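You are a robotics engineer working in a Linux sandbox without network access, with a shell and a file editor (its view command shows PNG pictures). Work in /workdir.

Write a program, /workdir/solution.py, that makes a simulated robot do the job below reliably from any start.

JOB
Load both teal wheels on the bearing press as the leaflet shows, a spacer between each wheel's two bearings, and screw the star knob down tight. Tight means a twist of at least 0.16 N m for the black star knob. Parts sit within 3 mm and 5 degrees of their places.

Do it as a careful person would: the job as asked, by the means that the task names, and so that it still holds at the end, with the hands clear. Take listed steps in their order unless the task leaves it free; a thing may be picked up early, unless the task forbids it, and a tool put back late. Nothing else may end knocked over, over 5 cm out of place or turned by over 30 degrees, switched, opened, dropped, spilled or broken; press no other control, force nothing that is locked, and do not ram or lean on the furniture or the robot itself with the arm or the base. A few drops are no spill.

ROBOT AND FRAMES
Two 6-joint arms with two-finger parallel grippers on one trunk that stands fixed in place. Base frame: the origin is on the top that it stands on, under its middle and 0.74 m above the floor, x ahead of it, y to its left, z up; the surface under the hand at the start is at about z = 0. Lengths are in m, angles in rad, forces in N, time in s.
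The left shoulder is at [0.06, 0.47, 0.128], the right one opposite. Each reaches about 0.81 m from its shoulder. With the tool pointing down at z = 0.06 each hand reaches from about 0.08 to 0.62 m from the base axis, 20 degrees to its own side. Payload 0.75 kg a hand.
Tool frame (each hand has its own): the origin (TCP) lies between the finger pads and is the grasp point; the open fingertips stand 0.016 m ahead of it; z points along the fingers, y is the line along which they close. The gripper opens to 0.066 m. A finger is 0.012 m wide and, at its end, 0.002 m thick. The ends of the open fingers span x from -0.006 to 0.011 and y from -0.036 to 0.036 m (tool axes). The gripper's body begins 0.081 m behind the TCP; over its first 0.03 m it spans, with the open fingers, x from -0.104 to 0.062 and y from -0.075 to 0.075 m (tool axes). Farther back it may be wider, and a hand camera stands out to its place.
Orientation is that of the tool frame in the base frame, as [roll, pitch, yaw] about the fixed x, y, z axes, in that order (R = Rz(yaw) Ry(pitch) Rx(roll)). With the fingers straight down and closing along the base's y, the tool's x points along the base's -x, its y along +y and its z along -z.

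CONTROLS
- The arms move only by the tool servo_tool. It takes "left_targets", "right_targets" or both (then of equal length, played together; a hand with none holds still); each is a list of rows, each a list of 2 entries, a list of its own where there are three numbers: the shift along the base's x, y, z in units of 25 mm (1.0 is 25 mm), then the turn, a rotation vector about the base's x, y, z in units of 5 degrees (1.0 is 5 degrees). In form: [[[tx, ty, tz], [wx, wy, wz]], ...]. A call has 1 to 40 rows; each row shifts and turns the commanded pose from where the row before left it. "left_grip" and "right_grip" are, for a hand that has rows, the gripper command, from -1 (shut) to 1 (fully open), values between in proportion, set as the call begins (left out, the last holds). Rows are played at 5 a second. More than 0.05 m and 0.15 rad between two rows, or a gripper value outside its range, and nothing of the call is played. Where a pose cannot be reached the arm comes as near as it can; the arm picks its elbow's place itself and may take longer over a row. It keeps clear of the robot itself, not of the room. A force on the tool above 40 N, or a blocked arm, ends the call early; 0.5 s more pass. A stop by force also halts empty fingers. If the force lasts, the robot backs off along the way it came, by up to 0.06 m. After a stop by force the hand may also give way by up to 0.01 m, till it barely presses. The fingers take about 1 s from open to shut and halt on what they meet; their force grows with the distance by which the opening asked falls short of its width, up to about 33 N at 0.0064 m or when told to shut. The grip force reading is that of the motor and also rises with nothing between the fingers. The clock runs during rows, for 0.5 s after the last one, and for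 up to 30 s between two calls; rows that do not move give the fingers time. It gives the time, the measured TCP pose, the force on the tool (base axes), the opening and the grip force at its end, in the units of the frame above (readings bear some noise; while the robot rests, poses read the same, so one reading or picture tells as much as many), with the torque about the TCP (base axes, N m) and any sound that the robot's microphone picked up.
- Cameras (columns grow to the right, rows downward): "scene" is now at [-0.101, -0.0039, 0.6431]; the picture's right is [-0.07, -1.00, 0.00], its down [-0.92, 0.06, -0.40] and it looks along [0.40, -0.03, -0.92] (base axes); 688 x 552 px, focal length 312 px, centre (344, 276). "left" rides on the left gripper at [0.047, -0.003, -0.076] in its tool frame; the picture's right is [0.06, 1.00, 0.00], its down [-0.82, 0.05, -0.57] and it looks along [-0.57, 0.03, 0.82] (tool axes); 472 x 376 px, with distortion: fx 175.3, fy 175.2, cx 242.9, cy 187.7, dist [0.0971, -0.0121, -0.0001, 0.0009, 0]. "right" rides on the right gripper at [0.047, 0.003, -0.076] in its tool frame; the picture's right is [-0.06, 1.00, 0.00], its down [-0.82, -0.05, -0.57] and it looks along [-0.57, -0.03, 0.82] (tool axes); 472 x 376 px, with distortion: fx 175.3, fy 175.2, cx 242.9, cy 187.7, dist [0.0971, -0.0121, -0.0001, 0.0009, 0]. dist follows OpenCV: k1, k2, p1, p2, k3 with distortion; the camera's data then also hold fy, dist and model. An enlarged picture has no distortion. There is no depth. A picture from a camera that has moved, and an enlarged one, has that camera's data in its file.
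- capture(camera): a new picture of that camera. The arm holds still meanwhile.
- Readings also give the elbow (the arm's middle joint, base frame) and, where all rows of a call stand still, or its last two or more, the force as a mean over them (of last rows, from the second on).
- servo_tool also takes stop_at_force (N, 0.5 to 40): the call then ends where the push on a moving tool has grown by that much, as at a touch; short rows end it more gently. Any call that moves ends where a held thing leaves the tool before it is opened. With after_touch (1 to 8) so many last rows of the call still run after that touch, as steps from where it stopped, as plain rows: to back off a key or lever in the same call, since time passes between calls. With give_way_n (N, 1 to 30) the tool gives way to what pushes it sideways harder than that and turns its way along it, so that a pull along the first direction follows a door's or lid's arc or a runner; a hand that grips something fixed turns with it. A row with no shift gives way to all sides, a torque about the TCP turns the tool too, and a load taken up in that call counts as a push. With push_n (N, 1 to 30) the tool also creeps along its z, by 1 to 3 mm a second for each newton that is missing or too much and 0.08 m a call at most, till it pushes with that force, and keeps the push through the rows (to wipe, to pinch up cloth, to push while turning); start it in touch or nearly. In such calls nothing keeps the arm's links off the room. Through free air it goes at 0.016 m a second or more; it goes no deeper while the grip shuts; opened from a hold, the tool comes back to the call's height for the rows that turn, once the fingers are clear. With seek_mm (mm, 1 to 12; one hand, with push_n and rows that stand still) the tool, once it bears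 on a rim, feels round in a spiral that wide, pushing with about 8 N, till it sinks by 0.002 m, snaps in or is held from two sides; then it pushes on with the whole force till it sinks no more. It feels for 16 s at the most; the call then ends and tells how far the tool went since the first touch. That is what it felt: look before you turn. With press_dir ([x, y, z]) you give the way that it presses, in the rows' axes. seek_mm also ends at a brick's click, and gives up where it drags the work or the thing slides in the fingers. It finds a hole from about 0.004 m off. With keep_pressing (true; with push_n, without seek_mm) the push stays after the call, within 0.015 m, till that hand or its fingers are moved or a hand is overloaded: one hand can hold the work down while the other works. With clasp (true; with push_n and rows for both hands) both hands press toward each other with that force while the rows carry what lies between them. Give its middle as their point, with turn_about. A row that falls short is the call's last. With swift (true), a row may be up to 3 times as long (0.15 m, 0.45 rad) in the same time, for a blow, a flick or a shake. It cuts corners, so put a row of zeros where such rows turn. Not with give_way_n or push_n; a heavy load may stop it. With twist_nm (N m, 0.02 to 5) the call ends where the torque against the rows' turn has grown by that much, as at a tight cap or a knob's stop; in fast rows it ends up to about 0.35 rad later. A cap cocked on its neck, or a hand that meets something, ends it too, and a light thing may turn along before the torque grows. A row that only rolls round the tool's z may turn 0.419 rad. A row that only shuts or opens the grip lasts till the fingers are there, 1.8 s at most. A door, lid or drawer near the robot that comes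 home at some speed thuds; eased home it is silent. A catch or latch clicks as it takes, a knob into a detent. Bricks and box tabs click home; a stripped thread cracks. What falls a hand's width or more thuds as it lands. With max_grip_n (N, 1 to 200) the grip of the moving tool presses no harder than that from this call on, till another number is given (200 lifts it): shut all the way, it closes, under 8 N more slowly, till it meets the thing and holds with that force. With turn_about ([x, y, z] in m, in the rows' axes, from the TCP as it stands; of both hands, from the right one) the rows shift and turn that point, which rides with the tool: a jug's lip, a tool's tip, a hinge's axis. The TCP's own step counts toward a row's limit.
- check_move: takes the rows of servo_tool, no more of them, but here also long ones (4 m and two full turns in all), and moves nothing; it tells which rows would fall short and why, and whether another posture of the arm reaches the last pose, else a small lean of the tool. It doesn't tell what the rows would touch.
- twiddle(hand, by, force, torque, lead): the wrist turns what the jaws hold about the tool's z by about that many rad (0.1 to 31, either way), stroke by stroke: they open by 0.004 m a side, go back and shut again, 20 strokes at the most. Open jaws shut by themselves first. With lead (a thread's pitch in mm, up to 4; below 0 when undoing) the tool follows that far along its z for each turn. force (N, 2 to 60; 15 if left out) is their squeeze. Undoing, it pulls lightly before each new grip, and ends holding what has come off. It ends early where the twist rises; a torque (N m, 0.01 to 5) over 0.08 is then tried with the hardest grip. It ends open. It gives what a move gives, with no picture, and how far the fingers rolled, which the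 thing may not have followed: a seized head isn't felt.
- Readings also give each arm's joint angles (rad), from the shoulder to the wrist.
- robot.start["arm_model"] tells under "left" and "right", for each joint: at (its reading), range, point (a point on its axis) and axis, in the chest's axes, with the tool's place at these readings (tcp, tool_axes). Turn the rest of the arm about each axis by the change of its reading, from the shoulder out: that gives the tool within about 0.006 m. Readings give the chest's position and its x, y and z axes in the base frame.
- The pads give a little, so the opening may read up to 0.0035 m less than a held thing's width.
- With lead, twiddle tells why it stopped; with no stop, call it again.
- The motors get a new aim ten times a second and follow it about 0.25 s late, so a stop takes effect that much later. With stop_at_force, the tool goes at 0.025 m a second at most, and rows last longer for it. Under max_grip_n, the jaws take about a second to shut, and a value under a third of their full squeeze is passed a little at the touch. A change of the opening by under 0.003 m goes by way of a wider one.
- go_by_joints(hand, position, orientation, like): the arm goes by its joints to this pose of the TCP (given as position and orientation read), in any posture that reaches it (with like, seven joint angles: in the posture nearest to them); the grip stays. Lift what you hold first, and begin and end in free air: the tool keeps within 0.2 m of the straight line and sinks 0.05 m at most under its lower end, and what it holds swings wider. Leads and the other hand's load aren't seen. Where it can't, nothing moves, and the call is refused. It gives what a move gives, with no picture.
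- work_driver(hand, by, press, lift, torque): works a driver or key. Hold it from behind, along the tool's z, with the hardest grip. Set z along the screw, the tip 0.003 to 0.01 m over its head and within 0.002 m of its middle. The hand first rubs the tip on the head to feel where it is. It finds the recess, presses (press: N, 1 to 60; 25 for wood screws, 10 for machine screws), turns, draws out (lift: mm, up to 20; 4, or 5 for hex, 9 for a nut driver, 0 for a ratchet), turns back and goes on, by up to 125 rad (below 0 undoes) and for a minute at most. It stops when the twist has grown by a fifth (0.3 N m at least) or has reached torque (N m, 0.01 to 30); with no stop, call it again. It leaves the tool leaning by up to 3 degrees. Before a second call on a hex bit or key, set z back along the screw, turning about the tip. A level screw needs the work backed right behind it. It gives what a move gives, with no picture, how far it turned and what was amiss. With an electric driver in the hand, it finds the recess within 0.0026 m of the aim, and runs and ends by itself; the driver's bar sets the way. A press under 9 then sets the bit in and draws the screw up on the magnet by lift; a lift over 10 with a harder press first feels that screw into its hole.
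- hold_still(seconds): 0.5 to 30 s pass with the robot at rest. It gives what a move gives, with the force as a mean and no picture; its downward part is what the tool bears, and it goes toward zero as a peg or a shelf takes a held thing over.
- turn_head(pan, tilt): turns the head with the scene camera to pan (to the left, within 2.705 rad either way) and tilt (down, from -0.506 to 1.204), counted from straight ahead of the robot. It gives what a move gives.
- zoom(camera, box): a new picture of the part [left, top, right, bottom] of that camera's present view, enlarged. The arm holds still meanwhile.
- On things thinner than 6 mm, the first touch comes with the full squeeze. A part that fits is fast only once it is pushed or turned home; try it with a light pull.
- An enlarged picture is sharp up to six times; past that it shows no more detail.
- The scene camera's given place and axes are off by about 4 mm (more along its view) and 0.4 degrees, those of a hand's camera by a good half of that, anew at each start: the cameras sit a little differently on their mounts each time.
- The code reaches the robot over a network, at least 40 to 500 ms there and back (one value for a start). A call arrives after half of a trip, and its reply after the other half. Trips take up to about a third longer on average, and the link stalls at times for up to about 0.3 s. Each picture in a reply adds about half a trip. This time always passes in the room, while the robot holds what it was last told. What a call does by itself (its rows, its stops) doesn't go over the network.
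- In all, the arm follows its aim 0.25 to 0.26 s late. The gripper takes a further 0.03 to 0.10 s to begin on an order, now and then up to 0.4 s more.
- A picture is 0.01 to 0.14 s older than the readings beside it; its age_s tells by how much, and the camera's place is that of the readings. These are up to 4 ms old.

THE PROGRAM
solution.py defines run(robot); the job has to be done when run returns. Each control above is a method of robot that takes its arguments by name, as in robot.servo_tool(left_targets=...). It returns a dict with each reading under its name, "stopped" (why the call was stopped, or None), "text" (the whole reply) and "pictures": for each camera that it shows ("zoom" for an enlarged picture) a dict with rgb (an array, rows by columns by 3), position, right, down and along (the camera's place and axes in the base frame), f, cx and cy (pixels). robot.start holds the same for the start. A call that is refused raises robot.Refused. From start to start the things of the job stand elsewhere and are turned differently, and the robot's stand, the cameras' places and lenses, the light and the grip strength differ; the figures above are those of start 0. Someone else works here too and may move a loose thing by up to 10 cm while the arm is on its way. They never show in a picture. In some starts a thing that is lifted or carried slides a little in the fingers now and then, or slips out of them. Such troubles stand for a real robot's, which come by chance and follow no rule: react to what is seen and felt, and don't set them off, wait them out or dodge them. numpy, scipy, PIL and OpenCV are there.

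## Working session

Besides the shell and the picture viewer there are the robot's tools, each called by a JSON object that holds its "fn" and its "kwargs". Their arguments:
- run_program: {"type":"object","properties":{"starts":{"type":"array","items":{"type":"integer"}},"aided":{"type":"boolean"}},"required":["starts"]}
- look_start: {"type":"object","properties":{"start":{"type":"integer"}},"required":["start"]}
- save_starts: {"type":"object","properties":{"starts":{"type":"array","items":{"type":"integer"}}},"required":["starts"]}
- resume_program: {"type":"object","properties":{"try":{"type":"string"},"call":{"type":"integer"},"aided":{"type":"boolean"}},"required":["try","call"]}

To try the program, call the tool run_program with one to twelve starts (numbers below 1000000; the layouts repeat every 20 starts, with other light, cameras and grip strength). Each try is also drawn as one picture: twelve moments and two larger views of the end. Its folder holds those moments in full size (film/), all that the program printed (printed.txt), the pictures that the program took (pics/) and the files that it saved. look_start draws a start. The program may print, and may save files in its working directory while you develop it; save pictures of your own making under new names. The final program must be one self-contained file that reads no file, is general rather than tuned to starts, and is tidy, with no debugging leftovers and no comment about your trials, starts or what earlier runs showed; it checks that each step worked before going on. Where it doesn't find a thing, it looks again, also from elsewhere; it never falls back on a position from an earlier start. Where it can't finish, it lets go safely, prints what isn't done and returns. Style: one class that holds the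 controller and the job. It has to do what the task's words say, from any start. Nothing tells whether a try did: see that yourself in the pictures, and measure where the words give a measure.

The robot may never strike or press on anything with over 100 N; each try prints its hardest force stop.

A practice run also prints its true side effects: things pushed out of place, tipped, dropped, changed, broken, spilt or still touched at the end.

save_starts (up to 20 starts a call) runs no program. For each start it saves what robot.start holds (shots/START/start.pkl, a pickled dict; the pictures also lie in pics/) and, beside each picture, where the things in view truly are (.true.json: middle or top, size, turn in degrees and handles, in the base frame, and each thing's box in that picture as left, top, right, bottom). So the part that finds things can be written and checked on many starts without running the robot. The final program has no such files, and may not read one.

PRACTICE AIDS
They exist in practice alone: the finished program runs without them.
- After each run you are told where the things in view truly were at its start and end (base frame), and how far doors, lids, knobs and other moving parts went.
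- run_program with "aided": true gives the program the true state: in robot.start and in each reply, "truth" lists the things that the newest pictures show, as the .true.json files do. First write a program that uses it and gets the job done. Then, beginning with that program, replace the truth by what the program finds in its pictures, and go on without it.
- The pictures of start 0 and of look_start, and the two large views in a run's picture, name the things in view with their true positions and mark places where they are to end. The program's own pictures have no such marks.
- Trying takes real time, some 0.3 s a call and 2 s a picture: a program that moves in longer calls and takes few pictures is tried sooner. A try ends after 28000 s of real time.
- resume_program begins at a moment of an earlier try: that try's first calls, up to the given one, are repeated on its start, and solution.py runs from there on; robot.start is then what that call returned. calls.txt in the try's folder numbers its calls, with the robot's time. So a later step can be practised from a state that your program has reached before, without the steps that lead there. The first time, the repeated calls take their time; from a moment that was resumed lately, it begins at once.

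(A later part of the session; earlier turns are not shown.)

{"fn": "run_program", "kwargs": {"starts": [5041,7302,9187,3350,6416]}}

```text
start 5041: the program ran to its end; ended at 1022 s after 532 calls; force stops 0; side effects: none; picture: runs/044_start5041/film.png
truly, at the start (base frame, m): bearing press middle [0.237, -0.008, 0.071], turned -79.0 degrees; blue sealed bearing middle [0.206, 0.11, 0.026], turned -90.0 degrees; bearing spacer middle [0.206, 0.23, 0.027], turned -90.0 degrees; teal stunt wheel middle [0.331, 0.19, 0.042], turned -90.0 degrees; blue sealed bearing middle [0.206, 0.17, 0.026], turned -90.0 degrees; red press drift middle [0.135, 0.233, 0.007], turned 144.0 degrees; blue sealed bearing middle [0.206, -0.15, 0.026], turned -90.0 degrees; bearing spacer middle [0.206, -0.27, 0.027], turned -90.0 degrees; teal stunt wheel middle [0.331, -0.23, 0.042], turned -90.0 degrees; blue sealed bearing middle [0.206, -0.21, 0.026], turned -90.0 degrees; red press drift middle [0.13, -0.175, 0.007], turned -73.0 degrees; black star knob middle [0.281, -0.34, 0.026], turned -90.0 degrees; wheel press kit board middle [0.311, -0.02, 0.018], turned -90.0 degrees; wheel press leaflet middle [0.588, -0.046, 0.133], turned -90.0 degrees
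truly, at the end (base frame, m): bearing press middle [0.237, -0.008, 0.071], turned -79.0 degrees; blue sealed bearing middle [0.237, -0.008, 0.1], turned -94.0 degrees; bearing spacer middle [0.237, -0.008, 0.054], turned -96.0 degrees; teal stunt wheel middle [0.237, -0.008, 0.092], turned -39.0 degrees; blue sealed bearing middle [0.237, -0.008, 0.062], turned -75.0 degrees; red press drift middle [0.237, -0.008, 0.111], turned 82.0 degrees; blue sealed bearing middle [0.237, -0.008, 0.083], turned -72.0 degrees; bearing spacer middle [0.237, -0.008, 0.092], turned -60.0 degrees; teal stunt wheel middle [0.237, -0.008, 0.054], turned -48.0 degrees; blue sealed bearing middle [0.237, -0.008, 0.045], turned -80.0 degrees; red press drift middle [0.237, -0.008, 0.073], turned -56.0 degrees; black star knob middle [0.237, -0.008, 0.127], turned -8.0 degrees; lube dropper middle [0.326, 0.51, 0.039], turned 90.0 degrees; paste pot middle [0.226, 0.515, 0.021], turned -100.0 degrees; teal stunt peg middle [0.416, 0.51, 0.025], turned 90.0 degrees; threadlock dropper middle [0.326, -0.56, 0.039], turned 90.0 degrees
Both wheels are loaded and the knob is tight.

start 7302: the program ran to its end; ended at 1134 s after 529 calls; force stops 0; side effects: none; picture: runs/044_start7302/film.png
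truly, at the start (base frame, m): bearing press middle [0.317, 0.037, 0.071], turned -131.0 degrees; blue sealed bearing middle [0.256, 0.16, 0.026], turned -90.0 degrees; bearing spacer middle [0.256, 0.28, 0.027], turned -90.0 degrees; teal stunt wheel middle [0.381, 0.24, 0.042], turned -90.0 degrees; blue sealed bearing middle [0.256, 0.22, 0.026], turned -90.0 degrees; red press drift middle [0.16, 0.267, 0.007], turned 42.0 degrees; blue sealed bearing middle [0.256, -0.1, 0.026], turned -90.0 degrees; bearing spacer middle [0.256, -0.22, 0.027], turned -90.0 degrees; teal stunt wheel middle [0.381, -0.18, 0.042], turned -90.0 degrees; blue sealed bearing middle [0.256, -0.16, 0.026], turned -90.0 degrees; red press drift middle [0.277, -0.362, 0.019], turned -135.0 degrees; black star knob middle [0.331, -0.29, 0.026], turned -90.0 degrees; wheel press kit board middle [0.361, 0.03, 0.018], turned -90.0 degrees; wheel press leaflet middle [0.635, 0.09, 0.133], turned -90.0 degrees
truly, at the end (base frame, m): bearing press middle [0.317, 0.037, 0.071], turned -131.0 degrees; blue sealed bearing middle [0.317, 0.037, 0.062], turned -97.0 degrees; bearing spacer middle [0.317, 0.037, 0.054], turned -100.0 degrees; teal stunt wheel middle [0.317, 0.037, 0.054], turned -120.0 degrees; blue sealed bearing middle [0.317, 0.037, 0.045], turned -97.0 degrees; red press drift middle [0.317, 0.037, 0.073], turned 151.0 degrees; blue sealed bearing middle [0.317, 0.037, 0.1], turned -77.0 degrees; bearing spacer middle [0.317, 0.037, 0.092], turned -86.0 degrees; teal stunt wheel middle [0.317, 0.037, 0.092], turned -55.0 degrees; blue sealed bearing middle [0.317, 0.037, 0.083], turned -80.0 degrees; red press drift middle [0.317, 0.036, 0.111], turned -84.0 degrees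; black star knob middle [0.317, 0.037, 0.127], turned -17.0 degrees; threadlock dropper middle [0.376, -0.51, 0.039], turned 90.0 degrees; grease pot middle [0.276, -0.505, 0.023], turned -100.0 degrees; lube dropper middle [0.376, 0.56, 0.039], turned 90.0 degrees; purple stunt peg middle [0.466, -0.51, 0.025], turned 90.0 degrees
Both wheels are loaded and the knob is tight.

start 9187: the program ran to its end; ended at 792 s after 439 calls; force stops 0; side effects: none; picture: runs/044_start9187/film.png
truly, at the start (base frame, m): bearing press middle [0.297, -0.013, 0.071], turned -27.0 degrees; blue sealed bearing middle [0.244, 0.101, 0.026], turned -91.0 degrees; bearing spacer middle [0.246, 0.221, 0.027], turned -91.0 degrees; teal stunt wheel middle [0.37, 0.18, 0.042], turned -91.0 degrees; blue sealed bearing middle [0.245, 0.161, 0.026], turned -91.0 degrees; red press drift middle [0.198, 0.147, 0.019], turned 108.0 degrees; blue sealed bearing middle [0.242, -0.159, 0.026], turned -91.0 degrees; bearing spacer middle [0.241, -0.279, 0.027], turned -91.0 degrees; teal stunt wheel middle [0.366, -0.24, 0.042], turned -91.0 degrees; blue sealed bearing middle [0.241, -0.219, 0.026], turned -91.0 degrees; red press drift middle [0.334, -0.418, 0.019], turned -79.0 degrees; black star knob middle [0.315, -0.35, 0.026], turned -91.0 degrees; wheel press kit board middle [0.348, -0.03, 0.018], turned -91.0 degrees; wheel press leaflet middle [0.625, -0.011, 0.133], turned -90.0 degrees; grease pot middle [0.276, -0.555, 0.023], turned -100.0 degrees
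truly, at the end (base frame, m): bearing press middle [0.297, -0.013, 0.071], turned -27.0 degrees; blue sealed bearing middle [0.244, 0.101, 0.026], turned -91.0 degrees; bearing spacer middle [0.246, 0.221, 0.027], turned -91.0 degrees; teal stunt wheel middle [0.37, 0.18, 0.042], turned -91.0 degrees; blue sealed bearing middle [0.175, 0.22, 0.004], turned -108.0 degrees; red press drift middle [0.297, -0.013, 0.073], turned 113.0 degrees; blue sealed bearing middle [0.298, -0.013, 0.062], turned -69.0 degrees; teal stunt wheel middle [0.297, -0.013, 0.054], turned -53.0 degrees; blue sealed bearing middle [0.297, -0.013, 0.046], turned -76.0 degrees; red press drift middle [0.334, -0.418, 0.019], turned -79.0 degrees; black star knob middle [0.315, -0.35, 0.026], turned -91.0 degrees; lube dropper middle [0.376, 0.51, 0.039], turned 90.0 degrees; paste pot middle [0.276, 0.515, 0.021], turned -100.0 degrees; threadlock dropper middle [0.376, -0.56, 0.039], turned 90.0 degrees; grease pot middle [0.276, -0.555, 0.023], turned -100.0 degrees; teal stunt peg middle [0.466, 0.51, 0.025], turned 90.0 degrees
Step 6: the bearing doesn't show where it should be.
Step 6: the bearing doesn't show where it should be.
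Step 6: the bearing doesn't show where it should be.
Step 6: the bearing doesn't show where it should be.
Step 6: the bearing doesn't show where it should be.
Step 6: the bearing doesn't show where it should be.
Step 6: the bearing doesn't show where it should be.
Step 6: the bearing doesn't show where it should be.
Step 6: the fingers didn't get down beside the bearing.
Not done: bearing, spacer, wheel, bearing, drift, knob still to be put on, and the knob to be tightened.

start 3350: the program ran to its end; ended at 1296 s after 585 calls; force stops 0; side effects: none; picture: runs/044_start3350/film.png
truly, at the start (base frame, m): bearing press middle [0.301, 0.03, 0.071], turned -90.0 degrees; blue sealed bearing middle [0.256, 0.16, 0.026], turned -90.0 degrees; bearing spacer middle [0.256, 0.28, 0.027], turned -90.0 degrees; teal stunt wheel middle [0.381, 0.24, 0.042], turned -90.0 degrees; blue sealed bearing middle [0.256, 0.22, 0.026], turned -90.0 degrees; red press drift middle [0.165, 0.247, 0.007], turned -23.0 degrees; blue sealed bearing middle [0.256, -0.1, 0.026], turned -90.0 degrees; bearing spacer middle [0.256, -0.22, 0.027], turned -90.0 degrees; teal stunt wheel middle [0.381, -0.18, 0.042], turned -90.0 degrees; blue sealed bearing middle [0.256, -0.16, 0.026], turned -90.0 degrees; red press drift middle [0.16, -0.054, 0.007], turned -71.0 degrees; black star knob middle [0.331, -0.29, 0.026], turned -90.0 degrees; wheel press kit board middle [0.361, 0.03, 0.018], turned -90.0 degrees; wheel press leaflet middle [0.632, 0.018, 0.133], turned -89.0 degrees; grease pot middle [0.276, -0.505, 0.023], turned -100.0 degrees; threadlock dropper middle [0.376, -0.51, 0.039], turned 90.0 degrees
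truly, at the end (base frame, m): bearing press middle [0.301, 0.03, 0.071], turned -90.0 degrees; blue sealed bearing middle [0.301, 0.03, 0.062], turned -94.0 degrees; bearing spacer middle [0.301, 0.03, 0.054], turned -106.0 degrees; teal stunt wheel middle [0.301, 0.031, 0.054], turned -120.0 degrees; blue sealed bearing middle [0.301, 0.03, 0.045], turned -99.0 degrees; red press drift middle [0.301, 0.03, 0.111], turned -44.0 degrees; blue sealed bearing middle [0.301, 0.03, 0.1], turned -77.0 degrees; bearing spacer middle [0.301, 0.03, 0.092], turned -88.0 degrees; teal stunt wheel middle [0.301, 0.03, 0.092], turned -55.0 degrees; blue sealed bearing middle [0.301, 0.03, 0.083], turned -77.0 degrees; red press drift middle [0.301, 0.03, 0.073], turned -66.0 degrees; black star knob middle [0.301, 0.03, 0.127], turned 37.0 degrees; threadlock dropper middle [0.376, -0.51, 0.039], turned 90.0 degrees; grease pot middle [0.276, -0.505, 0.023], turned -100.0 degrees; lube dropper middle [0.376, 0.56, 0.039], turned 90.0 degrees; paste pot middle [0.276, 0.565, 0.021], turned -100.0 degrees
Step 5: the drift isn't where it was.
Both wheels are loaded and the knob is tight.

start 6416: the program ran to its end; ended at 1154 s after 547 calls; force stops 0; side effects: none; picture: runs/044_start6416/film.png
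truly, at the start (base frame, m): bearing press middle [0.251, 0.03, 0.071], turned -90.0 degrees; blue sealed bearing middle [0.206, 0.16, 0.026], turned -90.0 degrees; bearing spacer middle [0.206, 0.28, 0.027], turned -90.0 degrees; teal stunt wheel middle [0.331, 0.24, 0.042], turned -90.0 degrees; blue sealed bearing middle [0.206, 0.22, 0.026], turned -90.0 degrees; red press drift middle [0.424, 0.104, 0.019], turned 40.0 degrees; blue sealed bearing middle [0.206, -0.1, 0.026], turned -90.0 degrees; bearing spacer middle [0.206, -0.22, 0.027], turned -90.0 degrees; teal stunt wheel middle [0.331, -0.18, 0.042], turned -90.0 degrees; blue sealed bearing middle [0.206, -0.16, 0.026], turned -90.0 degrees; red press drift middle [0.117, -0.072, 0.007], turned -180.0 degrees; black star knob middle [0.281, -0.29, 0.026], turned -90.0 degrees; wheel press kit board middle [0.311, 0.03, 0.018], turned -90.0 degrees; wheel press leaflet middle [0.583, 0.025, 0.133], turned -91.0 degrees
truly, at the end (base frame, m): bearing press middle [0.263, 0.017, 0.071], turned -103.0 degrees; blue sealed bearing middle [0.264, 0.017, 0.083], turned -100.0 degrees; bearing spacer middle [0.263, 0.017, 0.054], turned -146.0 degrees; teal stunt wheel middle [0.263, 0.017, 0.054], turned -147.0 degrees; blue sealed bearing middle [0.263, 0.017, 0.045], turned -122.0 degrees; red press drift middle [0.263, 0.017, 0.111], turned 8.0 degrees; teal stunt wheel middle [0.264, 0.017, 0.092], turned -61.0 degrees; red press drift middle [0.263, 0.017, 0.073], turned 107.0 degrees; black star knob middle [0.263, 0.017, 0.127], turned -26.0 degrees; threadlock dropper middle [0.326, -0.51, 0.039], turned 90.0 degrees; lube dropper middle [0.326, 0.56, 0.039], turned 90.0 degrees; purple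 stunt peg middle [0.416, -0.51, 0.025], turned 90.0 degrees; teal stunt peg middle [0.416, 0.56, 0.025], turned 90.0 degrees; grease pot middle [0.226, -0.505, 0.023], turned -100.0 degrees; paste pot middle [0.226, 0.565, 0.021], turned -100.0 degrees; purple stunt peg middle [0.476, -0.505, 0.025], turned 90.0 degrees
Step 11: the knob isn't between the fingers.
Both wheels are loaded and the knob is tight.
```

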